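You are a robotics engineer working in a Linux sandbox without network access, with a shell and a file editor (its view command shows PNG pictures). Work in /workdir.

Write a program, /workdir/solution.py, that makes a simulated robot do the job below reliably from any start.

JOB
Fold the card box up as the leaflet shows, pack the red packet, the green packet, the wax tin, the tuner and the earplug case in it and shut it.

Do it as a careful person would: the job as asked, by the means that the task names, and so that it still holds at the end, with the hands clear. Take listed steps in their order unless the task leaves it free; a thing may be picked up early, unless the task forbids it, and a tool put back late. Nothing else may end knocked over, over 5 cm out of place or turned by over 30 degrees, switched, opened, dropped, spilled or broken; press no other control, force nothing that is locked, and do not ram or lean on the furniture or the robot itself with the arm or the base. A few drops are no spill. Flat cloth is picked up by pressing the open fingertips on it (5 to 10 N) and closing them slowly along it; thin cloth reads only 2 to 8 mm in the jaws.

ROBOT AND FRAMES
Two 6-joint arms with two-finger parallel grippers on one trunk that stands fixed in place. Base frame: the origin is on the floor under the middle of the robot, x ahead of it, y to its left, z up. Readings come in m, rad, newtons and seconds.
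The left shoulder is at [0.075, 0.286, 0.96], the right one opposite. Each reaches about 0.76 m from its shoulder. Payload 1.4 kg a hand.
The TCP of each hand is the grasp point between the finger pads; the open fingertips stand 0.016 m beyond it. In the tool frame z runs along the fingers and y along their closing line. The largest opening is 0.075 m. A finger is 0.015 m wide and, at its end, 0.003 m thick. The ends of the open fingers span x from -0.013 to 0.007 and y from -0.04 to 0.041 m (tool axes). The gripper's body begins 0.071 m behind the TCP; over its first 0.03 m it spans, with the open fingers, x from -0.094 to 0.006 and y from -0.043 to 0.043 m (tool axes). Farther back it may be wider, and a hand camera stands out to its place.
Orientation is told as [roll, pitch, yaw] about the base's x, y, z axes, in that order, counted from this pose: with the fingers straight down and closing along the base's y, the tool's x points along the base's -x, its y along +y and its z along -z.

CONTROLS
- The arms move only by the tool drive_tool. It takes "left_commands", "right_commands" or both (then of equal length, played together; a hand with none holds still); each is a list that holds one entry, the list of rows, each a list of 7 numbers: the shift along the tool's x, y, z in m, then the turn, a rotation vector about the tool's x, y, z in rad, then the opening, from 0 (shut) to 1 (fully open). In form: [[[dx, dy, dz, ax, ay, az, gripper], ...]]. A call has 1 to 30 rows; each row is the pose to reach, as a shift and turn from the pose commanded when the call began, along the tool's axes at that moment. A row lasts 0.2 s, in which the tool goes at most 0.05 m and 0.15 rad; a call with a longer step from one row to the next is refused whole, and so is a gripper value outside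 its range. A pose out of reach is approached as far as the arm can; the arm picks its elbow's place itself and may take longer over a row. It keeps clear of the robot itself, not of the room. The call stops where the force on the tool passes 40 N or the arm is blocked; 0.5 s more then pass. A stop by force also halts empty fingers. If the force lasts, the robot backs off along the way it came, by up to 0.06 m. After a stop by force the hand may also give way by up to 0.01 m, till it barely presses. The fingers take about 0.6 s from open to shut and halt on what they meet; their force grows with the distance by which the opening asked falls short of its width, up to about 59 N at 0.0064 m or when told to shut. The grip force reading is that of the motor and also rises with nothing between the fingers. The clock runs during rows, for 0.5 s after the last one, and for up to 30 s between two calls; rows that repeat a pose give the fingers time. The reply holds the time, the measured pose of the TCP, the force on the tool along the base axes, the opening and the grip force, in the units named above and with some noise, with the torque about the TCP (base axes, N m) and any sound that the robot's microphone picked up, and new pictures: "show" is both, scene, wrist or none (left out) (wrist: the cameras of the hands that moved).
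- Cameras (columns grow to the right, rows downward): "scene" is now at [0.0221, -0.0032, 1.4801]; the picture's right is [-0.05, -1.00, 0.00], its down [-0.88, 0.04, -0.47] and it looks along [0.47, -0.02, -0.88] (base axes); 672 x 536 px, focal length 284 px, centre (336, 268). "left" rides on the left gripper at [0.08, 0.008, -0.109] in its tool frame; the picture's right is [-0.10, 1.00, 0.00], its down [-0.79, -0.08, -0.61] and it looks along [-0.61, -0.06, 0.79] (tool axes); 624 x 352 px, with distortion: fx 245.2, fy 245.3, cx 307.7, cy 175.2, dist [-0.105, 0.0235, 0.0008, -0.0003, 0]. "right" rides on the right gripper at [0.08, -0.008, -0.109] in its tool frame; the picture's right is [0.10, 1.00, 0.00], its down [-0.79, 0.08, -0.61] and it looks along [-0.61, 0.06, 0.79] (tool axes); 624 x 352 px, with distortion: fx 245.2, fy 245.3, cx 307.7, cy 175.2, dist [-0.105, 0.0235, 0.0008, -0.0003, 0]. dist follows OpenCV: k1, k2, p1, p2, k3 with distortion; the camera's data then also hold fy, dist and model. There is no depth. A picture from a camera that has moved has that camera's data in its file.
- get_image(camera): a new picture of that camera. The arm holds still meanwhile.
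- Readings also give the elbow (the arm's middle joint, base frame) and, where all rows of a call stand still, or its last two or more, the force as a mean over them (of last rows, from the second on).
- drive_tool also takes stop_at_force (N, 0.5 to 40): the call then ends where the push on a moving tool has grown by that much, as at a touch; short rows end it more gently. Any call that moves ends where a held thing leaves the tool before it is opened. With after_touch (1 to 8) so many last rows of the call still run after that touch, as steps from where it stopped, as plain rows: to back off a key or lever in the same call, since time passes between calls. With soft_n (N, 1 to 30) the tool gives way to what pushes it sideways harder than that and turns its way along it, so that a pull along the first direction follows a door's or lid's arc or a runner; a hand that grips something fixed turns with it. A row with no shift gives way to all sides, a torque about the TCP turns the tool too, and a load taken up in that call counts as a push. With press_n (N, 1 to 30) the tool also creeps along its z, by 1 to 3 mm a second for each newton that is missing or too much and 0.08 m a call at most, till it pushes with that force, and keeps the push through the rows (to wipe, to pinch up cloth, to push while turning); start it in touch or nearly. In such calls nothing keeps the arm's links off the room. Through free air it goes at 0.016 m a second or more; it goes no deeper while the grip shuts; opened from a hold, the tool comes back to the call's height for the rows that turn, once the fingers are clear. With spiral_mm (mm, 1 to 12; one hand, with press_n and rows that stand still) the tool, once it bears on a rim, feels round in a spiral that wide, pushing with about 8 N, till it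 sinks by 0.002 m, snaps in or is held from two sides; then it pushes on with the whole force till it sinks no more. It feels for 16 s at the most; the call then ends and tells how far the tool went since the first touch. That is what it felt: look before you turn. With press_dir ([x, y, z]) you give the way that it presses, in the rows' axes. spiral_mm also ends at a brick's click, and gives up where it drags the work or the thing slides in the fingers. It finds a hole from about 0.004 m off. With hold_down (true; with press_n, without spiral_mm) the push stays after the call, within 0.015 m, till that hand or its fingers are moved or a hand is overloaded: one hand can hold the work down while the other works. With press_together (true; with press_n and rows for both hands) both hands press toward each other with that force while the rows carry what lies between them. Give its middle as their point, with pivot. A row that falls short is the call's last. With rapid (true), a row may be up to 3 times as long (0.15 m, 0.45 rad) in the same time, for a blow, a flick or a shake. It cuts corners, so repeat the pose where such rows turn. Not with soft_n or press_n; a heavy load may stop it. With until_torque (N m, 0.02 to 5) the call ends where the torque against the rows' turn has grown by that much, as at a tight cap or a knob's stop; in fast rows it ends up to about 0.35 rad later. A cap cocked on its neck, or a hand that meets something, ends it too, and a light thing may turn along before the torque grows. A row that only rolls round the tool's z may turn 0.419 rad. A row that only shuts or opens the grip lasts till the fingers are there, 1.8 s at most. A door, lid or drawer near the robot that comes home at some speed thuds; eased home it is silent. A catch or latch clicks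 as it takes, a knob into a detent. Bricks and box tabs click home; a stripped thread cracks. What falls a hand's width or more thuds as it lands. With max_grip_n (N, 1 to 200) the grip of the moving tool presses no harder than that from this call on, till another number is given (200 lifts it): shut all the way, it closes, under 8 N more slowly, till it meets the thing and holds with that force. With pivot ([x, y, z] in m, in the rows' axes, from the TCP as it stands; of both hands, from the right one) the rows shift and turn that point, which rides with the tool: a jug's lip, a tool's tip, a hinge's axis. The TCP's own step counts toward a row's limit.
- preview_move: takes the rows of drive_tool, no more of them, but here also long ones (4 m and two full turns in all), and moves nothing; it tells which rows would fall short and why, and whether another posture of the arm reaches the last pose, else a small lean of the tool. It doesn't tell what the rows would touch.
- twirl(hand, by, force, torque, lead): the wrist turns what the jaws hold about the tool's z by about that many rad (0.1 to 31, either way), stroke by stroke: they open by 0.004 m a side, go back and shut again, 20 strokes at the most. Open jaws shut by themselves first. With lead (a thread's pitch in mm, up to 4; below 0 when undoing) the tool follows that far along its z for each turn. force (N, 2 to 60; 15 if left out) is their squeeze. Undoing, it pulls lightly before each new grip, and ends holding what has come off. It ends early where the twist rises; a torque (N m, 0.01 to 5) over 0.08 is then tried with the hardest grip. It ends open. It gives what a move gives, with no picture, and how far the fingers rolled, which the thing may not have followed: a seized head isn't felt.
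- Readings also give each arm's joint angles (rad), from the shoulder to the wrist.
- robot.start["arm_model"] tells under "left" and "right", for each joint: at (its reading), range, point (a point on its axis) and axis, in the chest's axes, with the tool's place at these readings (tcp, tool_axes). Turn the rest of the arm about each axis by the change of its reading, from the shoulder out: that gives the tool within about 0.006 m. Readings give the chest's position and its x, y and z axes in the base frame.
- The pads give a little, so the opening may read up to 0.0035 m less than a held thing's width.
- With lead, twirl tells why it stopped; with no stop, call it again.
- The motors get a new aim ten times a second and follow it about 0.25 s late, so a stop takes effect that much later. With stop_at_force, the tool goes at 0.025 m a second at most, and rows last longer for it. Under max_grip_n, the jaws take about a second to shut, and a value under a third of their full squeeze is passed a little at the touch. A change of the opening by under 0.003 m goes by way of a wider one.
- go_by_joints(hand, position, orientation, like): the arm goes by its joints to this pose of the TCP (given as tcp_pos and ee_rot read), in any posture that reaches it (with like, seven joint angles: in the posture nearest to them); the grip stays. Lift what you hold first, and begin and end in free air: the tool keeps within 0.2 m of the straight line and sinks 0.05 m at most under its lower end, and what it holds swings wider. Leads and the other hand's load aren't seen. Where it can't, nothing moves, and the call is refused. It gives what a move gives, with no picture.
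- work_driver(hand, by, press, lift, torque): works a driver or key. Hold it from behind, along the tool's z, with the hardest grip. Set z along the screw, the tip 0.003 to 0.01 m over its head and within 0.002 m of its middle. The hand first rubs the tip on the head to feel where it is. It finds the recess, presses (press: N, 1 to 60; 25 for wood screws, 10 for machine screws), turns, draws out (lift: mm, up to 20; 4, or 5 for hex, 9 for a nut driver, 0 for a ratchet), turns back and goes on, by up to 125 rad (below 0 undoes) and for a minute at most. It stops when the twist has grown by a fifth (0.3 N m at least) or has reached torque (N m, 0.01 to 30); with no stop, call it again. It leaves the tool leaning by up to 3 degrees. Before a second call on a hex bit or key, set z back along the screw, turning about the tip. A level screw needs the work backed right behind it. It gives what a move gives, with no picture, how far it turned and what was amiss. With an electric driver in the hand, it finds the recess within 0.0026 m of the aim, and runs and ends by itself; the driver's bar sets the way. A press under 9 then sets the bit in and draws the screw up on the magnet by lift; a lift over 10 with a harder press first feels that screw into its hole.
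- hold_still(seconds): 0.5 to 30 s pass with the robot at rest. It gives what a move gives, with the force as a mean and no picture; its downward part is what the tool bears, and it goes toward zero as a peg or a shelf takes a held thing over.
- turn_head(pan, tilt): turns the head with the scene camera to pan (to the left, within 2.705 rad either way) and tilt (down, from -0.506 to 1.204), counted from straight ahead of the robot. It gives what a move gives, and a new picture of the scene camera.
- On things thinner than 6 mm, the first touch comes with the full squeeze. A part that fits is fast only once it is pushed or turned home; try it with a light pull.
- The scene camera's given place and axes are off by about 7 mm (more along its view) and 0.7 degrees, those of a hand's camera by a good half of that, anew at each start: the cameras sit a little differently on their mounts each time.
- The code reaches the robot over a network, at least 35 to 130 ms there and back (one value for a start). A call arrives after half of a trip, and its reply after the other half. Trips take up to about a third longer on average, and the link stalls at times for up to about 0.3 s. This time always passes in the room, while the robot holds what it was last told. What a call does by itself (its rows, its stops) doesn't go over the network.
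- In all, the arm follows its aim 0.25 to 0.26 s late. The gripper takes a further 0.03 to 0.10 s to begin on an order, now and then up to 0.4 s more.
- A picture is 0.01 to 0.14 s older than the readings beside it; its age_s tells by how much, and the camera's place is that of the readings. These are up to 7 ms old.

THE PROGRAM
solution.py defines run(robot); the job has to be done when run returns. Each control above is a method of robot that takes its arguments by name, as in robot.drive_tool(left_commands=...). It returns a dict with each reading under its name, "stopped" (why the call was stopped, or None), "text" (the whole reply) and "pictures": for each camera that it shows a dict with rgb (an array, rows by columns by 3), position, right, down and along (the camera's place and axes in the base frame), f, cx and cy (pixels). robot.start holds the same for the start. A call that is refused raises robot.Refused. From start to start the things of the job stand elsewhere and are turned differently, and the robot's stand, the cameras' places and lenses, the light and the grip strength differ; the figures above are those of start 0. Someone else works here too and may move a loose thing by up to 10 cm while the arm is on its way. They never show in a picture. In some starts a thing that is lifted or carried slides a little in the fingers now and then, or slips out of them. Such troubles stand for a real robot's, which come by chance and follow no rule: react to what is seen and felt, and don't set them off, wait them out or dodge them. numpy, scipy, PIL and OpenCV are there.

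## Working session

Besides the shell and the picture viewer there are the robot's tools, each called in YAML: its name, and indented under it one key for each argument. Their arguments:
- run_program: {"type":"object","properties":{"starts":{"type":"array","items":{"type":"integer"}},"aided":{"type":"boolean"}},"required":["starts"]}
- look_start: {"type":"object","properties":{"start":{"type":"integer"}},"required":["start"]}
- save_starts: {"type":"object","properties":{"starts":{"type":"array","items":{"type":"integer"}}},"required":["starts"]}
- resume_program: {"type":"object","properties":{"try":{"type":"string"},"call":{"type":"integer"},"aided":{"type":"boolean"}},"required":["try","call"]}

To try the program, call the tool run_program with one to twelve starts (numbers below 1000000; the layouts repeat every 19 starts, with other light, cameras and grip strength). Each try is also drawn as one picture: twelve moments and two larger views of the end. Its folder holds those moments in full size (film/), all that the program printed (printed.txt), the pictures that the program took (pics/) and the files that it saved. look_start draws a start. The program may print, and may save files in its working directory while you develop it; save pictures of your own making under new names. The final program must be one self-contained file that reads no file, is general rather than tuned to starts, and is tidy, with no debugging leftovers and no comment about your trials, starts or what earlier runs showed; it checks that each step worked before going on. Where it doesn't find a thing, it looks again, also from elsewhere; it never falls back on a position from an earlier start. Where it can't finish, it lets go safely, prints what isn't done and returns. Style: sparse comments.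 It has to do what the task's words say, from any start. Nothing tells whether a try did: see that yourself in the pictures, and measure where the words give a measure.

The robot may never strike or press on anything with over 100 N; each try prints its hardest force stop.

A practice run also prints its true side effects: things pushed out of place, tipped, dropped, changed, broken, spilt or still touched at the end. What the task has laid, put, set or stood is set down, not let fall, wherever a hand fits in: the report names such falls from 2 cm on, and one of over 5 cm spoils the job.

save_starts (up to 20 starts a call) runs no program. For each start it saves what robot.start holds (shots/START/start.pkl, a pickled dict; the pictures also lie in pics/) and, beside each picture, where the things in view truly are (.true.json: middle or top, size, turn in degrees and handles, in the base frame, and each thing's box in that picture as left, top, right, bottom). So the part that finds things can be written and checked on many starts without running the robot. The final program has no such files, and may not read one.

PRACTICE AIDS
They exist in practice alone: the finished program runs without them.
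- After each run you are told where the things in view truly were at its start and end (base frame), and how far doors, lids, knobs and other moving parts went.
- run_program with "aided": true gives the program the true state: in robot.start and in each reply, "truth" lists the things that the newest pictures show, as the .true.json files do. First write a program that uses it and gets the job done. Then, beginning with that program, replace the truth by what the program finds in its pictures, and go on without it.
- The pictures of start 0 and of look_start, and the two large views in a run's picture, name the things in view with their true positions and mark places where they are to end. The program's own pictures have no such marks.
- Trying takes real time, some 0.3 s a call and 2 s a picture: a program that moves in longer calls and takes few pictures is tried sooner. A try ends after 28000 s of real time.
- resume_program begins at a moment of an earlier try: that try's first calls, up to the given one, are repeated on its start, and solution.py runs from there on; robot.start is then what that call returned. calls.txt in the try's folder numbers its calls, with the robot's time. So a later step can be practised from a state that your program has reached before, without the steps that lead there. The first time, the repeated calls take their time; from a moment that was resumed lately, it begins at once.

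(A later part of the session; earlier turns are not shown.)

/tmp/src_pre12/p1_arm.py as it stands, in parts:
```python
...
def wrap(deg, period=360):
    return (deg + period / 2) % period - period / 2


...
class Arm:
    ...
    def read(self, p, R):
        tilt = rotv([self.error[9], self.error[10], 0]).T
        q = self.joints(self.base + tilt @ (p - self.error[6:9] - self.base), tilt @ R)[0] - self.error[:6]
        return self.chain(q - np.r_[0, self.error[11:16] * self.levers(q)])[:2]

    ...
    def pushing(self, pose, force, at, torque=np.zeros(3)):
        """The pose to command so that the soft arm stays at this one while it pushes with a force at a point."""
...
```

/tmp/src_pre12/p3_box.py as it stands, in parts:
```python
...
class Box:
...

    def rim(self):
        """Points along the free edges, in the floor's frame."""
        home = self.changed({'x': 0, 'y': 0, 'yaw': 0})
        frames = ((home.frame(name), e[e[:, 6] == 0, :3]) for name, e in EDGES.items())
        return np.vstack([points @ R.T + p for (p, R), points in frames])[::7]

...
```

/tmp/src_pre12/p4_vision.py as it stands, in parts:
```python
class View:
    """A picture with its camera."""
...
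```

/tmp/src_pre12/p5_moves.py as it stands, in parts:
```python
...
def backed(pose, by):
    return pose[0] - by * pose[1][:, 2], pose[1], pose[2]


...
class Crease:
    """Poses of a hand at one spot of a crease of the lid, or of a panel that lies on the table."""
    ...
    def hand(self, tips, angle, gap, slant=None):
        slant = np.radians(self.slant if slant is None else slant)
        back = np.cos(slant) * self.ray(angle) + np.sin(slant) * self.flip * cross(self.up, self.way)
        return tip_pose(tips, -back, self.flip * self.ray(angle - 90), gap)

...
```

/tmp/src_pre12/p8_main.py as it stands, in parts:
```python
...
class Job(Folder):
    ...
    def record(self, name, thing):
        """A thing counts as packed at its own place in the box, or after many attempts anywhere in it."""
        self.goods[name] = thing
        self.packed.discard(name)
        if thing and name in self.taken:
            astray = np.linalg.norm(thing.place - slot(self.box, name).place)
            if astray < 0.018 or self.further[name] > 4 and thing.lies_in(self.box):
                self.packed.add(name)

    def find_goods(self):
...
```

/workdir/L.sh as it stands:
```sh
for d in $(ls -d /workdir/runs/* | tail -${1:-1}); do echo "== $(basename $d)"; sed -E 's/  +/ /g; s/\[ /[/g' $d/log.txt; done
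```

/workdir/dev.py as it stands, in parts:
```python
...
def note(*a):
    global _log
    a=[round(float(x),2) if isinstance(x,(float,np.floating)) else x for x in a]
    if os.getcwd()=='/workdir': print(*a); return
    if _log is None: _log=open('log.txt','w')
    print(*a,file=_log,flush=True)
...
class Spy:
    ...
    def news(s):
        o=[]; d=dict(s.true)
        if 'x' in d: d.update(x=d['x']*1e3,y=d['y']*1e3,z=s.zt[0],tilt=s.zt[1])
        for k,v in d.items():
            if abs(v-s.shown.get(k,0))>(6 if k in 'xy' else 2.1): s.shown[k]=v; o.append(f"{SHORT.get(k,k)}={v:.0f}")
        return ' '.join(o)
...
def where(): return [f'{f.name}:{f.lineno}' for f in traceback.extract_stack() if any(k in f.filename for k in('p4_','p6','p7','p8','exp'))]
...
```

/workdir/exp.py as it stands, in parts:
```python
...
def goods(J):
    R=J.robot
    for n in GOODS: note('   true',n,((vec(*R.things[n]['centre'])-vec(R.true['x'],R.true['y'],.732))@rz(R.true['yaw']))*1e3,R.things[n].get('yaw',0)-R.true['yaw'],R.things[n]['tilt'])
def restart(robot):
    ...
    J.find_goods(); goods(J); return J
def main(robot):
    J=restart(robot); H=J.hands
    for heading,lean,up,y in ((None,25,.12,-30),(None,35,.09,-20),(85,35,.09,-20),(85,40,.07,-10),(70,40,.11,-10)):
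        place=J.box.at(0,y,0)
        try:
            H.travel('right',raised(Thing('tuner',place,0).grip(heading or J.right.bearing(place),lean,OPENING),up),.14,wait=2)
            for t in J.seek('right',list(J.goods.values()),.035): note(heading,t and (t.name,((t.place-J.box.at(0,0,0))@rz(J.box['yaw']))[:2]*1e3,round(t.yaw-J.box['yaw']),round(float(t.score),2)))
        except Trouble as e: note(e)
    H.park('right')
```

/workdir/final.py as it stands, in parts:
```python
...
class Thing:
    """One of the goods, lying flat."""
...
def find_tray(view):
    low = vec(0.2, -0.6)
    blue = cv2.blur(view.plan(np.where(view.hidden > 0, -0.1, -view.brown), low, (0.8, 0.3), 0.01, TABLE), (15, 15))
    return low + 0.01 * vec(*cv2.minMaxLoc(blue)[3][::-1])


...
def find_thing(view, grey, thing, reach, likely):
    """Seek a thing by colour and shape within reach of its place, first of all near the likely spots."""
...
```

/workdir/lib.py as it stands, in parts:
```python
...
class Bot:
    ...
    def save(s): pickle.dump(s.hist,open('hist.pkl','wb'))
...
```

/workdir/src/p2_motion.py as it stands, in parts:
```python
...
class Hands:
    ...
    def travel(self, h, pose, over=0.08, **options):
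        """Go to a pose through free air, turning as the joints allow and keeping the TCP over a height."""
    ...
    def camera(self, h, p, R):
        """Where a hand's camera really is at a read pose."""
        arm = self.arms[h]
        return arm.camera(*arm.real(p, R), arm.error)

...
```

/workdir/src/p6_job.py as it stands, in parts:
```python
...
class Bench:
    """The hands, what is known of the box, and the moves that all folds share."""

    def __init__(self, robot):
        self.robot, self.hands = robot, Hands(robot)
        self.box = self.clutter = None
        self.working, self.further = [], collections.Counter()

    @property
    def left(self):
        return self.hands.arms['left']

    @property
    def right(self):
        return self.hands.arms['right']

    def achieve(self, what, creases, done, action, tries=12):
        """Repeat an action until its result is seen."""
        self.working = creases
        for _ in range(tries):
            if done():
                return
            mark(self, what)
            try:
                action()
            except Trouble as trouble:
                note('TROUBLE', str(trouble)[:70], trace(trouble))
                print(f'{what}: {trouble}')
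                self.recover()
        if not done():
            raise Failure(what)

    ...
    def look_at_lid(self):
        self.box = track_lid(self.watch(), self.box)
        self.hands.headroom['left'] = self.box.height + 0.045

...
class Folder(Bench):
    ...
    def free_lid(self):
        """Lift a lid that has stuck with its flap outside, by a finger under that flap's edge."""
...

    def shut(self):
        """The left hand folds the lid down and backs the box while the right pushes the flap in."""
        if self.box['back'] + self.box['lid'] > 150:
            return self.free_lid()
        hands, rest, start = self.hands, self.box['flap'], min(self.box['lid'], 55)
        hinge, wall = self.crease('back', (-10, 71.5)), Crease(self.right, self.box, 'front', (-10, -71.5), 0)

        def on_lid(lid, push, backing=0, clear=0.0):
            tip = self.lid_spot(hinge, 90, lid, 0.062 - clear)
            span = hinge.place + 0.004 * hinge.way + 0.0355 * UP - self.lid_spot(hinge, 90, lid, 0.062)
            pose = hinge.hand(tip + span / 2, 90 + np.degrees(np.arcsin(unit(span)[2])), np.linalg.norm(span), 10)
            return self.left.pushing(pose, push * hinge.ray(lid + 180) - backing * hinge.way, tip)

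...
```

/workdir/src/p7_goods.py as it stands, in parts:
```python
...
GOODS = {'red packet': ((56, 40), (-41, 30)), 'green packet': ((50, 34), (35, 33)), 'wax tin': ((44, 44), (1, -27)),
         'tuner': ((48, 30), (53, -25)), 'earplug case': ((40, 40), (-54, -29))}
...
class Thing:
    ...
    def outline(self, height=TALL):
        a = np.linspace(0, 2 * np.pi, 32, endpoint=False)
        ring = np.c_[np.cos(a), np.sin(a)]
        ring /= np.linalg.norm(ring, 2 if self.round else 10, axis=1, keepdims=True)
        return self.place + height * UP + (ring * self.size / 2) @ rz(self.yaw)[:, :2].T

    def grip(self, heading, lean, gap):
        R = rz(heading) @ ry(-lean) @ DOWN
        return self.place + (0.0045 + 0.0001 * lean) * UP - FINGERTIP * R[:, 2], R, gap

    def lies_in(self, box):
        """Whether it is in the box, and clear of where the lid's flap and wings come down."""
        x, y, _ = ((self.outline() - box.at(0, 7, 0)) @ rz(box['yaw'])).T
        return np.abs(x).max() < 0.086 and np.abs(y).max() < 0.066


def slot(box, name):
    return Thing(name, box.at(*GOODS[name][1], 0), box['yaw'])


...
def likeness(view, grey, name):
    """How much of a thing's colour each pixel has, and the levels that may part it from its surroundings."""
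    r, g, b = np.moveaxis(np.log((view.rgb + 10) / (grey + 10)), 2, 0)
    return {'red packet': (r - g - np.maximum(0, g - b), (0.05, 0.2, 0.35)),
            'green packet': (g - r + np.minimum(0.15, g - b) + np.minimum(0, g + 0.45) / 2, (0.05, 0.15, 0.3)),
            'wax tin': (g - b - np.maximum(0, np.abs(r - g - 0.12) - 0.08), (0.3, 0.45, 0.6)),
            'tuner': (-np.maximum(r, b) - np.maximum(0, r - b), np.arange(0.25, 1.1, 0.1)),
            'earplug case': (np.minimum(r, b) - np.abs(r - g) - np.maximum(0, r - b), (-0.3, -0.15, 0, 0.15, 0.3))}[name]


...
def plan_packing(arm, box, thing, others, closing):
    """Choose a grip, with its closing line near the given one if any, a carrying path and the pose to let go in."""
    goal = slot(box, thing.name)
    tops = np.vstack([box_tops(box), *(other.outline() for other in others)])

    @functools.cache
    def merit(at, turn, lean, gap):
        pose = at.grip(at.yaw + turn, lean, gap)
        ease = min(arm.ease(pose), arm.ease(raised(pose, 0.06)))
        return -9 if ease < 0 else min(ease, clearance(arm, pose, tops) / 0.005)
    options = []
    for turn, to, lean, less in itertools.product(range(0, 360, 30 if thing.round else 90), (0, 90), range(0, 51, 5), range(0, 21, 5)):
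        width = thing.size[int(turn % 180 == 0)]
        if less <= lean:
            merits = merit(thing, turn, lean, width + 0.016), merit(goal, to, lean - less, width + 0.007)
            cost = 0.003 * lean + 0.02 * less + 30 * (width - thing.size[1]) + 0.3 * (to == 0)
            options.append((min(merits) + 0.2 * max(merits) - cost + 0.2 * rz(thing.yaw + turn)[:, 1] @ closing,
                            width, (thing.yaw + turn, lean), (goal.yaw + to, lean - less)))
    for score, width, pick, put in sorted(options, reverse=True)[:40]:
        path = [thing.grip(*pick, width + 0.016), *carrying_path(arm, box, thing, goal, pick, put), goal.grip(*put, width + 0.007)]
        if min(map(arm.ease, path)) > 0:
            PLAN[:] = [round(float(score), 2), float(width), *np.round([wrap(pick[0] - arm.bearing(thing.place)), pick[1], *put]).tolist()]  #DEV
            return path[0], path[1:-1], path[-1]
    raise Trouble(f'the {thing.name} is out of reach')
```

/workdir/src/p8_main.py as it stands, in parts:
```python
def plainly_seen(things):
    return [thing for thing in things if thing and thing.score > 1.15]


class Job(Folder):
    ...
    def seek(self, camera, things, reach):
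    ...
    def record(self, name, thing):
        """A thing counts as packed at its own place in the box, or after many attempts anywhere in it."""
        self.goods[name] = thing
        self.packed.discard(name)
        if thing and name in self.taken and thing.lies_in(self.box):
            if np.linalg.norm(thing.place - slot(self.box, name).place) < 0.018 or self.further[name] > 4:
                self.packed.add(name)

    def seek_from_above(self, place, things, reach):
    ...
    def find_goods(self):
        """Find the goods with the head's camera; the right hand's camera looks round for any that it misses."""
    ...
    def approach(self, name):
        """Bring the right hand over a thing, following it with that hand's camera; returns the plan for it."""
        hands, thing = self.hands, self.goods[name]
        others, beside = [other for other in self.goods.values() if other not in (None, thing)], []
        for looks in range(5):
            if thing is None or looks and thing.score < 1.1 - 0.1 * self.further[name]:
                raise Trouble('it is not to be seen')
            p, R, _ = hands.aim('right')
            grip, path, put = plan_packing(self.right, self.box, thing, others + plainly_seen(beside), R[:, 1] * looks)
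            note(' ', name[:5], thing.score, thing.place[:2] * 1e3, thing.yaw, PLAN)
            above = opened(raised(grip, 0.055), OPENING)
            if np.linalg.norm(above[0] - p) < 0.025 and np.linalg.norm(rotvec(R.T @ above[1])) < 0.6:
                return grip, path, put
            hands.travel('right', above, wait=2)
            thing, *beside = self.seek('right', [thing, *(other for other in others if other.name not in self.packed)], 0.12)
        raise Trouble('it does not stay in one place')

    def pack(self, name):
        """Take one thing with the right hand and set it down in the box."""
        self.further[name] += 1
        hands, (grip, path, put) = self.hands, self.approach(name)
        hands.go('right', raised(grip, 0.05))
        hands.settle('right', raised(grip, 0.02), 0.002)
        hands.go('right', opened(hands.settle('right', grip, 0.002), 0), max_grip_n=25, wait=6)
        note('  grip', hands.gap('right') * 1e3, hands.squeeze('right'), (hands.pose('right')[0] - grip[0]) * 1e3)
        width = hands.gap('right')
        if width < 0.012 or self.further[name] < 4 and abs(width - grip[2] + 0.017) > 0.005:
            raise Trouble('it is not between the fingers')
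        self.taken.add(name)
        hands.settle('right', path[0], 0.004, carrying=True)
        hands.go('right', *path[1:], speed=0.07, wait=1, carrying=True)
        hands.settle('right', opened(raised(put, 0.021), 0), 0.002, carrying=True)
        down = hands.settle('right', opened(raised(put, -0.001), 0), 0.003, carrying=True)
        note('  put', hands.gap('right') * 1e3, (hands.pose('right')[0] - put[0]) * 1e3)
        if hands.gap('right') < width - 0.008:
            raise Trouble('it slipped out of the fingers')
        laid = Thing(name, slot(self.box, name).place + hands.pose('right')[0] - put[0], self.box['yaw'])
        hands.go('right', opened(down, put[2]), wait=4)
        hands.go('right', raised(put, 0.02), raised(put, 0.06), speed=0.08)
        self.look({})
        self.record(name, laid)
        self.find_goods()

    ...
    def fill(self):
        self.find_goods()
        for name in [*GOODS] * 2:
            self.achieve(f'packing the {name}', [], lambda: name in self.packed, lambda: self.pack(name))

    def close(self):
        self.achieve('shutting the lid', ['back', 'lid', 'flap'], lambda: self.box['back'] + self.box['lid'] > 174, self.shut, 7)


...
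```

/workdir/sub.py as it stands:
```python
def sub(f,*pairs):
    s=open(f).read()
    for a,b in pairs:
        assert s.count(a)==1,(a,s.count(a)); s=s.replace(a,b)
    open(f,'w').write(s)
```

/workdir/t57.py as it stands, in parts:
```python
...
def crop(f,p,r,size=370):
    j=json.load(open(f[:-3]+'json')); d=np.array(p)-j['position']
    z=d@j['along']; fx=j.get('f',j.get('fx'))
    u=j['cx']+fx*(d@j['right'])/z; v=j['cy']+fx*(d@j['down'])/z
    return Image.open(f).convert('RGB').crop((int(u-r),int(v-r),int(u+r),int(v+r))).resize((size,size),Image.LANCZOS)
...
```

```bash
cd /workdir && python - <<'E'
from PIL import Image
d='runs/112_start517/pics/'
m=Image.new('RGB',(1500,900))
a=Image.open(d+'668_right.png').convert('RGB'); m.paste(a.resize((936,528),Image.LANCZOS),(0,0))
m.paste(Image.open(d+'670_right.png').convert('RGB'),(0,530))
m.paste(Image.open(d+'672_right.png').convert('RGB'),(630,548))
s=Image.open(d+'666_scene.png').convert('RGB'); m.paste(s.crop((220,240,330,350)).resize((545,545),Image.LANCZOS).point(lambda v:min(255,int(v*1.6))),(945,0))
m.save('view/m.png')
E
sed -n 1,80p src/p4_vision.py; cat t42.py | head -40
```

```text
class View:
    """A picture with its camera."""

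    def __init__(self, picture):
        self.eye = vec(*picture['position'])
        self.axes = Rotation.from_matrix(np.c_[picture['right'], picture['down'], picture['along']]).as_matrix()
        self.focal = vec(picture['f'], picture.get('fy', picture['f']))
        self.centre = vec(picture['cx'], picture['cy'])
        self.lens = picture.get('dist', np.zeros(5))
        self.rgb = cv2.GaussianBlur(picture['rgb'].astype(np.float32), (0, 0), 0.6)
        self.light = self.rgb.sum(2)
        self.brown = (self.rgb[..., 0] - self.rgb[..., 2]) / (self.light + 30)
        self.hidden = np.zeros_like(self.light)

    def project(self, points, nudge=np.zeros(6)):
        local = (points - self.eye - nudge[:3]) @ (rotv(nudge[3:]) @ self.axes)
        depth = np.maximum(local[..., 2], 0.01)
        x, y = local[..., 0] / depth, local[..., 1] / depth
        k1, k2, p1, p2 = self.lens[:4]
        r2 = x * x + y * y
        gain = 1 + k1 * r2 + k2 * r2 * r2
        return self.centre + self.focal * np.stack([x * gain + 2 * p1 * x * y + p2 * (r2 + 2 * x * x),
                                                    y * gain + p1 * (r2 + 2 * y * y) + 2 * p2 * x * y], -1)

    def shift(self, nudge):
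        self.eye, self.axes = self.eye + nudge[:3], rotv(nudge[3:]) @ self.axes

    def sees(self, pixels):
        inside = (pixels > 3).all(-1) & (pixels < vec(*self.light.shape[::-1]) - 4).all(-1)
        return inside & (sample(self.hidden, pixels) < 0.01)

    def hide(self, spheres):
        for *centre, radius in spheres:
            depth = (centre - self.eye) @ self.axes[:, 2]
            if depth > 0.1:
                cv2.circle(self.hidden, np.int32(self.project(vec(*centre)).clip(-9999, 9999)), int(self.focal[0] * (radius + 0.012) / depth), 1, -1)

    def shade(self):
        return np.dstack([np.log(self.light + 20), 4 * self.brown])

    def ridges(self):
        return edge_field(self.shade)

    def plan(self, image, low, high, step, z):
        """The picture laid on a level plane; rows run along x and columns along y."""
        x, y = np.meshgrid(np.arange(low[0], high[0], step), np.arange(low[1], high[1], step), indexing='ij')
        return sample(image, self.project(np.stack([x, y, np.full_like(x, z)], -1)))


def sample(image, pixels):
    grid = np.clip(pixels, -9, 9999).astype(np.float32).reshape(len(pixels), -1, 2)
    found = cv2.remap(image, grid[..., 0], grid[..., 1], cv2.INTER_LINEAR, borderMode=cv2.BORDER_REPLICATE)
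    return found.reshape(pixels.shape[:-1] + image.shape[2:])


def edge_field(shade):
    """For each pixel, how surely it lies on an edge, as a vector at twice that edge's angle."""
    shade = shade - 0.8 * cv2.GaussianBlur(shade, (0, 0), 4)
    u, v = (cv2.Sobel(shade, -1, *order, scale=1 / 8) for order in ((1, 0), (0, 1)))
    strongest = cv2.dilate((u * u + v * v).sum(2), np.ones((5, 5))) + 0.018 ** 2
    return np.dstack([(u * u - v * v).sum(2), (2 * u * v).sum(2)]) / strongest[..., None]


def find_outline(view, box, turns, pull=0.0):
    """Match the box's outline on the whole table, with a pull toward its last place; gives the box and a score."""
    step, low, half = 0.005, vec(-0.1, -0.5), 64
    brown = view.plan(view.brown, low, (1.0, 0.9), step, TABLE)
    table, card = np.percentile(brown[80:150, 70:190], (20, 90))
    mask = np.clip((brown - table) / (card - table), 0, 1).astype(np.float32)
    mask[view.plan(view.hidden, low, (1.0, 0.9), step, TABLE) > 0] = 0.5
    places = low + (np.moveaxis(np.indices(np.subtract(mask.shape, 2 * half)), 0, -1) + half) * step
    handicap, best = pull * np.linalg.norm(places - box.place[:2], axis=2), (-np.inf, None)
    for turn in turns:
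        turned, shape = box.changed({'yaw': box['yaw'] + turn}), np.zeros((2 * half + 1, 2 * half + 1), np.float32)
        for name in PANELS:
            rays = turned.corners(name) - view.eye
from dev import *
import glob
n=0;t0=time.process_time(); miss=0; bad=[]; good=[]
for f in sorted(glob.glob('runs/097*/seek*.pkl')):
    d=pickle.load(open(f,'rb'))
    if d['camera']=='scene': goods={t.name:t for t in d['found'] if t}; continue
    w=d['views'][0]; rgb=cv2.imdecode(w['png'],1); v=View({**w['meta'],'rgb':rgb}); v.eye,v.axes=w['eye'],w['axes']; v.hidden=np.unpackbits(w['hidden'])[:rgb.shape[0]*rgb.shape[1]].reshape(rgb.shape[:2]).astype(np.float32)
    tgt=d['found'][0]
    if not tgt: continue
    known={**goods,tgt.name:tgt}
    for t in goods.values():
        if list(GOODS).index(t.name)<=list(GOODS).index(tgt.name): continue
        g=find_thing(v,d['grey'],t,.12,[t.place],[o.place for o in plainly_seen(known.values()) if o.name!=t.name]); n+=1; known[t.name]=g
        if not plainly_seen([g]): miss+=1; continue
        e=np.linalg.norm(g.place-t.place)*1e3
        (bad if e>8 else good).append((f[9:16],t.name,round(e),round(float(g.score),2),round(np.linalg.norm(g.place-tgt.place)*1e3)))
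print(n,miss,len(good),bad,(time.process_time()-t0)/n)
```

View /workdir/view/m.png

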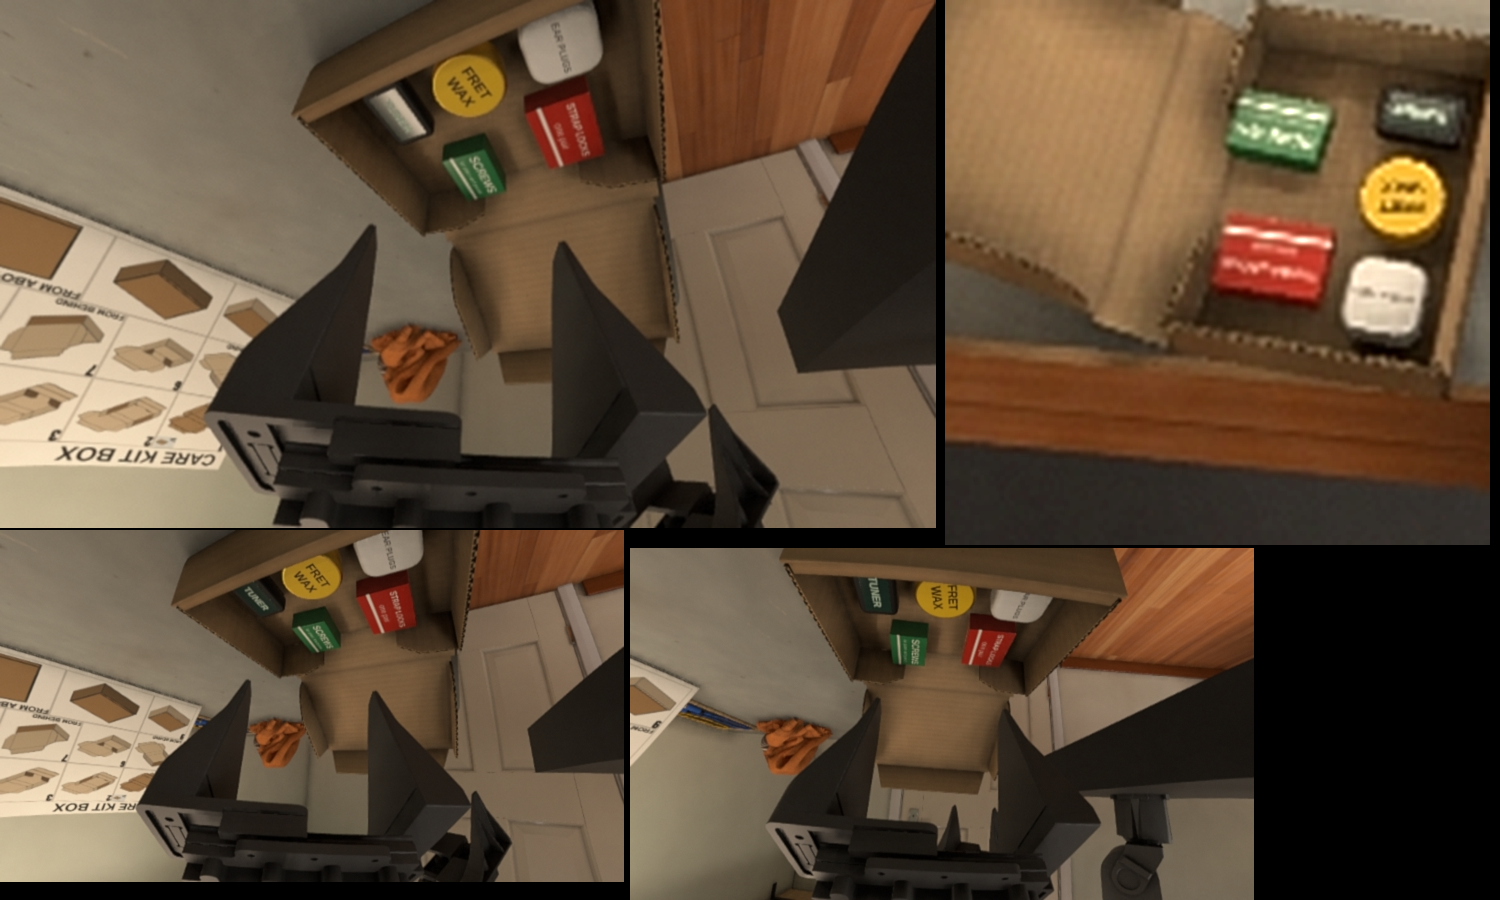

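```bash
cd /workdir; cat > t60.py <<'E'
import dev,sys
from dev import *
from multiprocessing import Pool
def load(f):
    d=pickle.load(open(f,'rb')); w=d['views'][0]; rgb=cv2.imdecode(w['png'],1); v=View({**w['meta'],'rgb':rgb}); v.eye,v.axes=w['eye'],w['axes']
    v.hidden=np.unpackbits(w['hidden'])[:rgb.shape[0]*rgb.shape[1]].reshape(rgb.shape[:2]).astype(np.float32); return d,v
def truth(d,n):
    b=d['things']['card box']; return ((vec(*d['things'][n]['centre'])-b['centre'])@rz(b['yaw']))[:2]*1e3
def rgb(view,grey): return np.moveaxis(np.log((view.rgb + 10) / (grey + 10)), 2, 0)
def mk(k,j=0,lv=np.arange(0.25, 1.1, 0.1)):
    def f(view,grey,name):
        r,g,b=rgb(view,grey); return -np.maximum(r, b) - np.maximum(0, r - b)-k*np.maximum(0, r - b-j), lv
    return f
VAR=[mk(0),mk(2,0),mk(3,.1),mk(5,.1),mk(5,.15),mk(8,.15)]
def one(f):
    d,v=load(f)
    if d['camera']!='scene' or 'tuner' not in d['things'] or 'card box' not in d['things']: return None
    t=truth(d,'tuner'); inside=np.abs(t).max()<90
    if not inside and int(f[-7:-4])%4: return None
    box=Box(**d['box']); o=[]
    for L in VAR:
        dev.likeness=L; g=find_thing(v,d['grey'],Thing('tuner',(.48,-.12),0),vec(.28,.42),[find_tray(v)]+[box.place]*int(inside),[x.place for x in plainly_seen(d['found'][:3])])
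        o.append((np.linalg.norm(((g.place-box.at(0,0,0))@rz(box['yaw']))[:2]*1e3-t),g.score) if g else (999,0))
    return f[5:-4],inside,np.array(o)
if __name__=='__main__':
    F=sorted(sum((glob.glob(f'runs/{a}*/seek*.pkl') for a in sys.argv[1:]),[]))
    R=[r for r in Pool(2).map(one,F,4) if r]; np.set_printoptions(precision=2)
    for inside in (True,False):
        A=np.array([r[2] for r in R if r[1]==inside]); ok=A[...,0]<(5 if inside else 16)
        print(inside,len(A),'right',ok.sum(0),'plain&right',(ok&(A[...,1]>1.15)).sum(0),'plain&wrong',(~ok&(A[...,1]>1.15)).sum(0),'median',np.median(A[...,1],0),'min',np.where(ok,A[...,1],9).min(0))
E
time python t60.py 08[3-9] 09 1
```

```text
Still running in the background as job /tmp/bash_jobs.1000/7b12cd07c9ec (pid 20554).
```

```bash
cat /tmp/bash_jobs.1000/7b12cd07c9ec/stdout /tmp/bash_jobs.1000/7b12cd07c9ec/stderr
```

```text
True 92 right [62 77 80 76 82 77] plain&right [ 7 53 63 56 63 56] plain&wrong [0 3 2 2 2 2] median [0.95 1.23 1.23 1.22 1.23 1.21] min [0.77 0.97 0.97 1.01 0.93 0.95]
False 50 right [50 50 50 50 50 50] plain&right [49 49 49 49 49 49] plain&wrong [0 0 0 0 0 0] median [1.49 1.49 1.49 1.49 1.49 1.49] min [0.96 0.88 0.95 0.95 0.96 0.96]

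real	11m15.434s
user	21m45.246s
sys	0m2.677s
```

```bash
cd /workdir && cat > t61.py <<'E'
from t60 import *
def mk2(k,j):
    def f(view,grey,name):
        r,g,b=rgb(view,grey); return -np.maximum(r, b) -k*np.maximum(0, r - b-j), np.arange(0.25, 1.1, 0.1)
    return f
VAR=[mk(5,.15),mk2(6,.12),mk2(4,.1)]
def one(f):
    d,v=load(f)
    if d['camera']!='scene' or 'tuner' not in d['things'] or 'card box' not in d['things']: return None
    t=truth(d,'tuner')
    if np.abs(t).max()>90: return None
    box=Box(**d['box']); o=[]
    for L in VAR:
        dev.likeness=L; g=find_thing(v,d['grey'],Thing('tuner',box.place,0),.1,[box.place],[x.place for x in plainly_seen(d['found'][:3])])
        o.append((*(((g.place-box.at(0,0,0))@rz(box['yaw']))[:2]*1e3-t),wrap(g.yaw-d['things']['tuner']['yaw'],180),g.score) if g else (999,0,0,0))
    return f[5:-4],np.array(o)
if __name__=='__main__':
    F=sorted(sum((glob.glob(f'runs/{a}*/seek*.pkl') for a in sys.argv[1:]),[]))
    R=[r for r in Pool(2).map(one,F,4) if r]; np.set_printoptions(precision=2)
    A=np.array([r[1] for r in R]); e=np.linalg.norm(A[...,:2],axis=2); print((e<5).sum(0),(A[...,3]>1.15).sum(0),(A[...,3]>1).sum(0)); print(np.median(A,0))
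    for r,x in zip(R,e):
        if x.max()>5: print(r[0],*r[1].round(1))
E
time timeout 500 python t61.py 08[3-9] 09 1
```

```text
[82 81 84] [65 65 66] [86 86 87]
[[-1.44 -0.37  1.    1.23]
 [-1.58 -0.37  1.    1.23]
 [-0.86 -0.28  1.5   1.21]]
088_start41/seek597 [-5.1 -4.   3.   1. ] [-5.1 -4.  -1.   1. ] [-5.1 -4.   3.   1. ]
088_start41/seek620 [-6.2 -4.1  3.   1. ] [-6.2 -4.1  3.   1. ] [-6.2 -4.1  3.   1.1]
088_start42/seek582 [-4.3 -2.5  3.   1.5] [-4.3 -2.5  3.   1.5] [-4.3 -2.5  3.   1.4]
097_start64/seek586 [-4.1 -4.2  0.   1. ] [-4.1 -4.2  0.   1. ] [-4.1 -4.2  0.   1.1]
097_start64/seek609 [-3.9 -3.8  0.   1. ] [-3.9 -3.8  0.   1.1] [-4.  -2.8  0.   1.1]
097_start69/seek591 [-0.6 -1.3  2.   1.1] [-4.6 -2.5  2.   1.1] [-0.6 -2.3  2.   1.1]
101_start213/seek641 [-4.7 -2.5  2.   1.4] [-4.7 -2.5  2.   1.4] [-3.6 -3.5  2.   1.4]
106_start413/seek621 [-170.7   64.9   -1.     0.7] [-171.5   63.7   -1.     0.7] [-170.7   64.9   -1.     0.7]
107_start413/seek621 [-171.5   63.9   -1.     0.8] [-171.5   63.9   -1.     0.8] [-171.5   63.9   -1.     0.8]
108_start413/seek621 [-171.6   65.    -1.     0.8] [-171.6   65.    -1.     0.8] [-171.5   64.    -1.     0.8]
111_start517/seek570 [-5.3 -1.1  5.   1.2] [-5.3 -1.1  5.   1.2] [-4.3 -1.1  5.   1.2]
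real	3m13.286s
user	6m13.945s
sys	0m1.580s
```

```bash
cd /workdir && cp good/src_v5/p8_main.py src/p8_main.py && python - <<'E'
from sub import sub
sub('src/p7_goods.py',
("(-np.maximum(r, b) - np.maximum(0, r - b), np","(-np.maximum(r, b) - 4 * np.maximum(0, r - b - 0.1), np"))
sub('src/p3_box.py',
("""    def rim(self):""","""    @property
    def closure(self):
        \"\"\"The lid's angle to the table: 180 when it is shut.\"\"\"
        return self['back'] + self['lid']

    def rim(self):"""))
sub('src/p6_job.py',
("""        self.working = creases
        for _ in range(tries):
            if done():
                return
""","""        for _ in range(tries):
            if done():
                return
            self.working = creases
"""),
("""        if self.box['back'] + self.box['lid'] > 150:
            return self.free_lid()
""",""),
("""    def shut(self):""","""    def unwedge_lid(self):
        \"\"\"One fingertip pins the top of the front wall while the other pushes the flap off that wall and up.\"\"\"
        wall = Crease(self.right, self.box, 'front', (0, -68), 0)
        top = wall.place + 0.046 * UP

        def spread(angle, gap, press):
            return self.right.pushing(wall.hand(top + gap / 2 * wall.ray(angle + 90), angle, gap, 0), -press * UP, top)
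        self.hands.travel('right', backed(spread(65, 0, 0), 0.04), 0.1)
        self.hands.go('right', spread(65, 0, 0), spread(65, 0, 14), speed=0.04, max_grip_n=200)
        note(' pinned', self.robot.news())
        self.hands.go('right', spread(58, 0.022, 14), turn=0.15)
        self.hands.go('right', spread(43, 0.04, 14), turn=0.15)
        self.hands.go('right', spread(43, 0.06, 0), backed(spread(43, 0.06, 0), 0.07), speed=0.04)
        self.look_at_lid()

    def shut(self):"""))
sub('src/p8_main.py',
("""        if thing and name in self.taken:
            astray = np.linalg.norm(thing.place - slot(self.box, name).place)
            if astray < 0.018 or self.further[name] > 4 and thing.lies_in(self.box):
                self.packed.add(name)
""","""        if thing and name in self.taken and thing.lies_in(self.box):
            if np.linalg.norm(thing.place - slot(self.box, name).place) < 0.018 or self.further[name] > 4:
                self.packed.add(name)
"""),
("""    def close(self):
        self.achieve('shutting the lid', ['back', 'lid', 'flap'], lambda: self.box['back'] + self.box['lid'] > 174, self.shut, 7)
""","""    def work_lid(self):
        \"\"\"Shut the lid, or open one that has stuck and see that nothing lies in its way.\"\"\"
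        if self.box.closure < 150:
            return self.shut()
        (self.free_lid if self.box['flap'] < 72 else self.unwedge_lid)()
        if self.box.closure < 150:
            self.fill()

    def close(self):
        self.achieve('shutting the lid', ['back', 'lid', 'flap'], lambda: self.box.closure > 176, self.work_lid, 8)
"""))
s=open('exp.py').read()
s=s[:s.index('def main')]+'''def main(robot):
    J=restart(robot); H=J.hands
    note('packed',J.packed,[(t.name[:3],round(float(t.score),2)) for t in J.goods.values()])
    old=GOODS['tuner']; GOODS['tuner']=(old[0],(53,-35)); J.pack('tuner'); GOODS['tuner']=old
    J.packed=set(GOODS); J.find_goods(); goods(J); note('packed',J.packed)
    J.close(); goods(J)
'''
open('exp.py','w').write(s)
E
```

```text
(no output)
```

resume_program:
  try: "110_start517"
  call: 594
  aided: true

```text
start 517: the program ran to its end; ended at 1581 s after 16 calls; force stops 0; side effects: none; picture: runs/113_start517/film.png
truly, at the start (base frame, m): card box middle [0.444, 0.169, 0.721], turned -102.0 degrees; red packet middle [0.593, -0.152, 0.734], turned -20.0 degrees; card box inside top [0.446, 0.168, 0.723], turned -102.0 degrees; green packet middle [0.677, -0.182, 0.734], turned -20.0 degrees; wax tin middle [0.568, -0.217, 0.734], turned -20.0 degrees; tuner middle [0.652, -0.247, 0.734], turned -20.0 degrees; earplug case middle [0.587, -0.296, 0.734], turned -20.0 degrees; card box right front ear middle [0.326, 0.077, 0.721], turned to -0.0 degrees (shut 90.0, open 0.0); card box right side middle [0.421, 0.057, 0.721], turned to 0.0 degrees (shut 90.0, open 0.0); card box front wall middle [0.352, 0.188, 0.721], turned to -0.0 degrees (shut 90.0, open 0.0); card box wall top middle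 [0.326, 0.193, 0.721], turned to -0.0 degrees (shut 90.0, open 0.0); card box inner wall middle [0.302, 0.198, 0.721], turned to 0.0 degrees (shut 90.0, open 0.0); card box right back ear middle [0.513, 0.038, 0.721], turned to 0.0 degrees (shut 90.0, open 0.0); card box back wall middle [0.536, 0.15, 0.721], turned to -0.0 degrees (shut 90.0, open 0.0); card box left front ear middle [0.372, 0.3, 0.721], turned to -0.0 degrees (shut 90.0, open 0.0); card box left side middle [0.467, 0.28, 0.721], turned to 0.0 degrees (shut 90.0, open 0.0)
truly, at the end (base frame, m): card box middle [0.336, 0.124, 0.721], turned -5.0 degrees; red packet middle [0.3, 0.157, 0.732], turned 86.0 degrees; card box inside top [0.336, 0.125, 0.723], turned -5.0 degrees; green packet middle [0.374, 0.166, 0.732], turned 82.0 degrees; wax tin middle [0.339, 0.095, 0.732], turned 94.0 degrees; tuner middle [0.388, 0.091, 0.732], turned 84.0 degrees; earplug case middle [0.284, 0.097, 0.732], turned 85.0 degrees; card box wall top middle [0.33, 0.055, 0.767], turned to 90.6 degrees (shut 90.0, open 0.0); card box right side middle [0.428, 0.116, 0.744], turned to 89.2 degrees (shut 90.0, open 0.0); card box inner wall middle [0.331, 0.059, 0.744], turned to 88.5 degrees (shut 90.0, open 0.0); card box front wall middle [0.33, 0.052, 0.744], turned to 89.3 degrees (shut 90.0, open 0.0); card box right back ear middle [0.408, 0.188, 0.744], turned to 84.6 degrees (shut 90.0, open 0.0); card box lid flap middle [0.353, 0.33, 0.848], turned to 69.1 degrees (shut 90.0, open 0.0); card box back wall middle [0.343, 0.213, 0.736], turned to 38.3 degrees (shut 90.0, open 0.0); card box left side middle [0.244, 0.131, 0.744], turned to 89.2 degrees (shut 90.0, open 0.0); card box left lid wing middle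 [0.262, 0.282, 0.805], turned to 89.8 degrees (shut 90.0, open 0.0)
truly, parts that move: card box right front ear turns from 90 (shut) to 0 (open) degrees: -0 at the start, -0 to -0 on the way, -0 at the end; card box right side turns from 90 (shut) to 0 (open) degrees: 0 at the start, 0 to 89.2 on the way, 89.2 at the end; card box front wall turns from 90 (shut) to 0 (open) degrees: -0 at the start, -0 to 89.3 on the way, 89.3 at the end; card box wall top turns from 90 (shut) to 0 (open) degrees: -0 at the start, -0 to 90.6 on the way, 90.6 at the end; card box inner wall turns from 90 (shut) to 0 (open) degrees: 0 at the start, 0 to 88.5 on the way, 88.5 at the end; card box right back ear turns from 90 (shut) to 0 (open) degrees: 0 at the start, 0 to 84.6 on the way, 84.6 at the end; card box back wall turns from 90 (shut) to 0 (open) degrees: -0 at the start, -0 to 38.3 on the way, 38.3 at the end; card box left front ear turns from 90 (shut) to 0 (open) degrees: -0 at the start, -0 to -0 on the way, -0 at the end
```

```bash
cd /workdir; sh L.sh 1 | tail -n +15
```

```text
 true earplug case [-49.4 -31.4 0. ] 90.0 0
packed {'red packet', 'tuner', 'earplug case', 'green packet', 'wax tin'} [('red', 1.57), ('gre', 1.61), ('wax', 1.68), ('tun', 1.31), ('ear', 1.75)]
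 tuner 1.31 [410. 97.] 88 [0.34, 0.03, 39.0, 30.0, 86.0, 30.0]
ERR ['pack:75', 'approach:61'] Trouble('it is not to be seen')
END 562 calls 21 s wall 6 s cpu
```

```bash
cd /workdir && python - <<'E'
from sub import sub
sub('src/p7_goods.py',
("""    def lies_in(self, box):
        \"\"\"Whether it is in the box, and clear of where the lid's flap and wings come down.\"\"\"
        x, y, _ = ((self.outline() - box.at(0, 7, 0)) @ rz(box['yaw'])).T
        return np.abs(x).max() < 0.086 and np.abs(y).max() < 0.066
""","""    def lies_in(self, box):
        return (np.abs((self.place - box.at(0, 0, 0)) @ rz(box['yaw']))[:2] < [0.085, 0.065]).all()

    def clears_lid(self, box):
        \"\"\"Whether it lies inside of where the lid's flap and wings come down.\"\"\"
        return (np.abs((self.outline() - box.at(0, 7, 0)) @ rz(box['yaw']))[:, :2] < [0.086, 0.066]).all()
"""),
("""    goal = slot(box, thing.name)
""","""    goal, spare = slot(box, thing.name), 0.01 if thing.lies_in(box) else 0.016
"""),
("merit(thing, turn, lean, width + 0.016)","merit(thing, turn, lean, width + spare)"),
("thing.grip(*pick, width + 0.016)","thing.grip(*pick, width + spare)"))
sub('src/p8_main.py',
("name in self.taken and thing.lies_in(self.box)","name in self.taken and thing.clears_lid(self.box)"),
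("""            thing, *beside = self.seek('right', [thing, *(other for other in others if other.name not in self.packed)], 0.12)
""","""            seen, *beside = self.seek('right', [thing, *(other for other in others if other.name not in self.packed)], 0.12)
            # The front wall may hide a thing in the box from this camera.
            if plainly_seen([seen]) or not thing.lies_in(self.box):
                thing = seen
"""),
("abs(width - grip[2] + 0.017) > 0.005","abs(width - put[2] + 0.008) > 0.005"))
E
```

```text
(no output)
```

resume_program:
  try: "110_start517"
  call: 594
  aided: true

```text
start 517: the program ran to its end; ended at 1680 s after 61 calls; force stops 0; side effects: none; picture: runs/114_start517/film.png
truly, at the start (base frame, m): card box middle [0.444, 0.169, 0.721], turned -102.0 degrees; red packet middle [0.593, -0.152, 0.734], turned -20.0 degrees; card box inside top [0.446, 0.168, 0.723], turned -102.0 degrees; green packet middle [0.677, -0.182, 0.734], turned -20.0 degrees; wax tin middle [0.568, -0.217, 0.734], turned -20.0 degrees; tuner middle [0.652, -0.247, 0.734], turned -20.0 degrees; earplug case middle [0.587, -0.296, 0.734], turned -20.0 degrees; card box right front ear middle [0.326, 0.077, 0.721], turned to -0.0 degrees (shut 90.0, open 0.0); card box right side middle [0.421, 0.057, 0.721], turned to 0.0 degrees (shut 90.0, open 0.0); card box front wall middle [0.352, 0.188, 0.721], turned to -0.0 degrees (shut 90.0, open 0.0); card box wall top middle [0.326, 0.193, 0.721], turned to -0.0 degrees (shut 90.0, open 0.0); card box inner wall middle [0.302, 0.198, 0.721], turned to 0.0 degrees (shut 90.0, open 0.0); card box right back ear middle [0.513, 0.038, 0.721], turned to 0.0 degrees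 (shut 90.0, open 0.0); card box back wall middle [0.536, 0.15, 0.721], turned to -0.0 degrees (shut 90.0, open 0.0); card box left front ear middle [0.372, 0.3, 0.721], turned to -0.0 degrees (shut 90.0, open 0.0); card box left side middle [0.467, 0.28, 0.721], turned to 0.0 degrees (shut 90.0, open 0.0)
truly, at the end (base frame, m): card box middle [0.336, 0.123, 0.721], turned -4.0 degrees; card box inside top [0.336, 0.125, 0.723], turned -4.0 degrees; card box wall top middle [0.331, 0.055, 0.766], turned to 90.6 degrees (shut 90.0, open 0.0); card box back wall middle [0.341, 0.196, 0.744], turned to 87.3 degrees (shut 90.0, open 0.0); card box front wall middle [0.331, 0.051, 0.744], turned to 89.3 degrees (shut 90.0, open 0.0); card box inner wall middle [0.331, 0.059, 0.744], turned to 88.5 degrees (shut 90.0, open 0.0); card box lid flap middle [0.332, 0.063, 0.744], turned to 85.1 degrees (shut 90.0, open 0.0); card box left lid wing middle [0.249, 0.134, 0.747], turned to 89.0 degrees (shut 90.0, open 0.0); card box lid middle [0.336, 0.13, 0.764], turned to 94.5 degrees (shut 90.0, open 0.0); card box left side middle [0.244, 0.13, 0.744], turned to 89.5 degrees (shut 90.0, open 0.0); card box right side middle [0.427, 0.117, 0.744], turned to 89.5 degrees (shut 90.0, open 0.0); goods tray middle [0.61, -0.232, 0.726], turned -20.0 degrees
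truly, parts that move: card box right front ear turns from 90 (shut) to 0 (open) degrees: -0 at the start, -0 to -0 on the way, -0 at the end; card box right side turns from 90 (shut) to 0 (open) degrees: 0 at the start, 0 to 89.5 on the way, 89.5 at the end; card box front wall turns from 90 (shut) to 0 (open) degrees: -0 at the start, -0 to 89.4 on the way, 89.3 at the end; card box wall top turns from 90 (shut) to 0 (open) degrees: -0 at the start, -0 to 90.6 on the way, 90.6 at the end; card box inner wall turns from 90 (shut) to 0 (open) degrees: 0 at the start, 0 to 88.5 on the way, 88.5 at the end; card box right back ear turns from 90 (shut) to 0 (open) degrees: 0 at the start, 0 to 90.2 on the way, 89.4 at the end; card box back wall turns from 90 (shut) to 0 (open) degrees: -0 at the start, -0 to 90.6 on the way, 87.3 at the end; card box left front ear turns from 90 (shut) to 0 (open) degrees: -0 at the start, -0 to -0 on the way, -0 at the end
```

```bash
cd /workdir; sh L.sh 1 | tail -n +16
```

```text
packed {'red packet', 'green packet', 'tuner', 'wax tin', 'earplug case'} [('red', 1.57), ('gre', 1.62), ('wax', 1.67), ('tun', 1.31), ('ear', 1.76)]
 tuner 1.31 [410. 97.] 88 [0.58, 0.03, 39.0, 30.0, 86.0, 30.0]
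 tuner 1.31 [410. 97.] 88 [0.78, 0.03, 39.0, 30.0, 86.0, 30.0]
 grip 29.7 20.7 [-0.1 0.5 -0. ]
 put 29.6 [0.1 0.8 1.7]
 > !x+3 !top-9 !inner+8
 seen [52.9 -34.8] 1.21 true [52.5 -34.4 0. ] 88.0
 true red packet [-38.2 30.4 0. ] 91.0 0
 true green packet [34.9 45.5 0. ] 87.0 0
 true wax tin [4.9 -27.7 0. ] 99.0 0
 true tuner [52.5 -34.4 0. ] 88.0 0
 true earplug case [-50. -30.6 0. ] 89.0 0
packed {'red packet', 'green packet', 'earplug case', 'wax tin'}
@586 shutting the lid
 short -3.13
 pushed rbe=90 back=87 lid=70 flap=108
 short -2.53
 > lbe=89 lid=94 flap=85 | seen 90 92 87 [1.1 3.6 1.3]
 true red packet [-39.2 30.3 0. ] 91.0 0
 true green packet [34.2 41.5 0. ] 86.0 0
 true wax tin [5. -28.7 0. ] 99.0 0
 true tuner [52.5 -34.4 0. ] 88.0 0
 true earplug case [-51. -30.6 0. ] 90.0 0
END 607 calls 90 s wall 15 s cpu
```

```bash
cd /workdir && sed -i 's/(53,-35)/(53,-40)/' exp.py
```

```text
(no output)
```

resume_program:
  try: "110_start517"
  call: 594
  aided: true

```text
start 517: the program ran to its end; ended at 1660 s after 63 calls; force stops 0; side effects: none; picture: runs/115_start517/film.png
truly, at the start (base frame, m): card box middle [0.444, 0.169, 0.721], turned -102.0 degrees; red packet middle [0.593, -0.152, 0.734], turned -20.0 degrees; card box inside top [0.446, 0.168, 0.723], turned -102.0 degrees; green packet middle [0.677, -0.182, 0.734], turned -20.0 degrees; wax tin middle [0.568, -0.217, 0.734], turned -20.0 degrees; tuner middle [0.652, -0.247, 0.734], turned -20.0 degrees; earplug case middle [0.587, -0.296, 0.734], turned -20.0 degrees; card box right front ear middle [0.326, 0.077, 0.721], turned to -0.0 degrees (shut 90.0, open 0.0); card box right side middle [0.421, 0.057, 0.721], turned to 0.0 degrees (shut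 90.0, open 0.0); card box front wall middle [0.352, 0.188, 0.721], turned to -0.0 degrees (shut 90.0, open 0.0); card box wall top middle [0.326, 0.193, 0.721], turned to -0.0 degrees (shut 90.0, open 0.0); card box inner wall middle [0.302, 0.198, 0.721], turned to 0.0 degrees (shut 90.0, open 0.0); card box right back ear middle [0.513, 0.038, 0.721], turned to 0.0 degrees (shut 90.0, open 0.0); card box back wall middle [0.536, 0.15, 0.721], turned to -0.0 degrees (shut 90.0, open 0.0); card box left front ear middle [0.372, 0.3, 0.721], turned to -0.0 degrees (shut 90.0, open 0.0); card box left side middle [0.467, 0.28, 0.721], turned to 0.0 degrees (shut 90.0, open 0.0)
truly, at the end (base frame, m): card box middle [0.335, 0.121, 0.721], turned -4.0 degrees; card box wall top middle [0.33, 0.052, 0.766], turned to 90.6 degrees (shut 90.0, open 0.0); card box lid flap middle [0.331, 0.061, 0.768], turned to 91.0 degrees (shut 90.0, open 0.0); card box front wall middle [0.33, 0.049, 0.744], turned to 89.3 degrees (shut 90.0, open 0.0); card box back wall middle [0.341, 0.194, 0.744], turned to 86.4 degrees (shut 90.0, open 0.0); card box lid middle [0.336, 0.129, 0.776], turned to 85.3 degrees (shut 90.0, open 0.0); card box left lid wing middle [0.249, 0.13, 0.76], turned to 88.9 degrees (shut 90.0, open 0.0); card box left side middle [0.244, 0.128, 0.744], turned to 89.2 degrees (shut 90.0, open 0.0); card box right side middle [0.427, 0.114, 0.744], turned to 89.2 degrees (shut 90.0, open 0.0); goods tray middle [0.61, -0.232, 0.726], turned -20.0 degrees
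truly, parts that move: card box right front ear turns from 90 (shut) to 0 (open) degrees: -0 at the start, -0 to -0 on the way, -0 at the end; card box right side turns from 90 (shut) to 0 (open) degrees: 0 at the start, 0 to 89.2 on the way, 89.2 at the end; card box front wall turns from 90 (shut) to 0 (open) degrees: -0 at the start, -0 to 89.4 on the way, 89.3 at the end; card box wall top turns from 90 (shut) to 0 (open) degrees: -0 at the start, -0 to 90.7 on the way, 90.6 at the end; card box inner wall turns from 90 (shut) to 0 (open) degrees: 0 at the start, 0 to 88.5 on the way, 88.5 at the end; card box right back ear turns from 90 (shut) to 0 (open) degrees: 0 at the start, 0 to 90.2 on the way, 89.3 at the end; card box back wall turns from 90 (shut) to 0 (open) degrees: -0 at the start, -0 to 90.6 on the way, 86.4 at the end; card box left front ear turns from 90 (shut) to 0 (open) degrees: -0 at the start, -0 to -0 on the way, -0 at the end
```

```bash
cd /workdir; sh L.sh 1 | tail -n +17 | grep -v "true [rgwe]"; grep unwedge $(ls -d runs/* | tail -1)/trace.txt | cut -c1-150
```

```text
 tuner 1.31 [410. 97.] 88 [0.66, 0.03, 39.0, 20.0, 86.0, 20.0]
 tuner 1.31 [410. 97.] 88 [0.86, 0.03, 39.0, 20.0, 86.0, 20.0]
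 grip 29.7 21.2 [-0.2 0.7 -0.6]
 put 29.6 [0.1 0.7 0.6]
 > !x+3 !top-9 !inner+8
 seen [51.3 -39. ] 0.0 true [53.5 -37.5 0. ] 91.0
 true tuner [53.5 -37.5 0. ] 91.0 0
packed {'tuner', 'green packet', 'earplug case', 'red packet', 'wax tin'}
@585 shutting the lid
 short -3.42
 pushed rbe=90 back=85 lid=72 flap=103
 short -2.93
 > lbe=89 lid=85 flap=91 | seen 93 96 84 [8.1 6.4 1. ]
 true tuner [53.9 -39.3 0. ] 90.0 0
END 609 calls 76 s wall 14 s cpu
```

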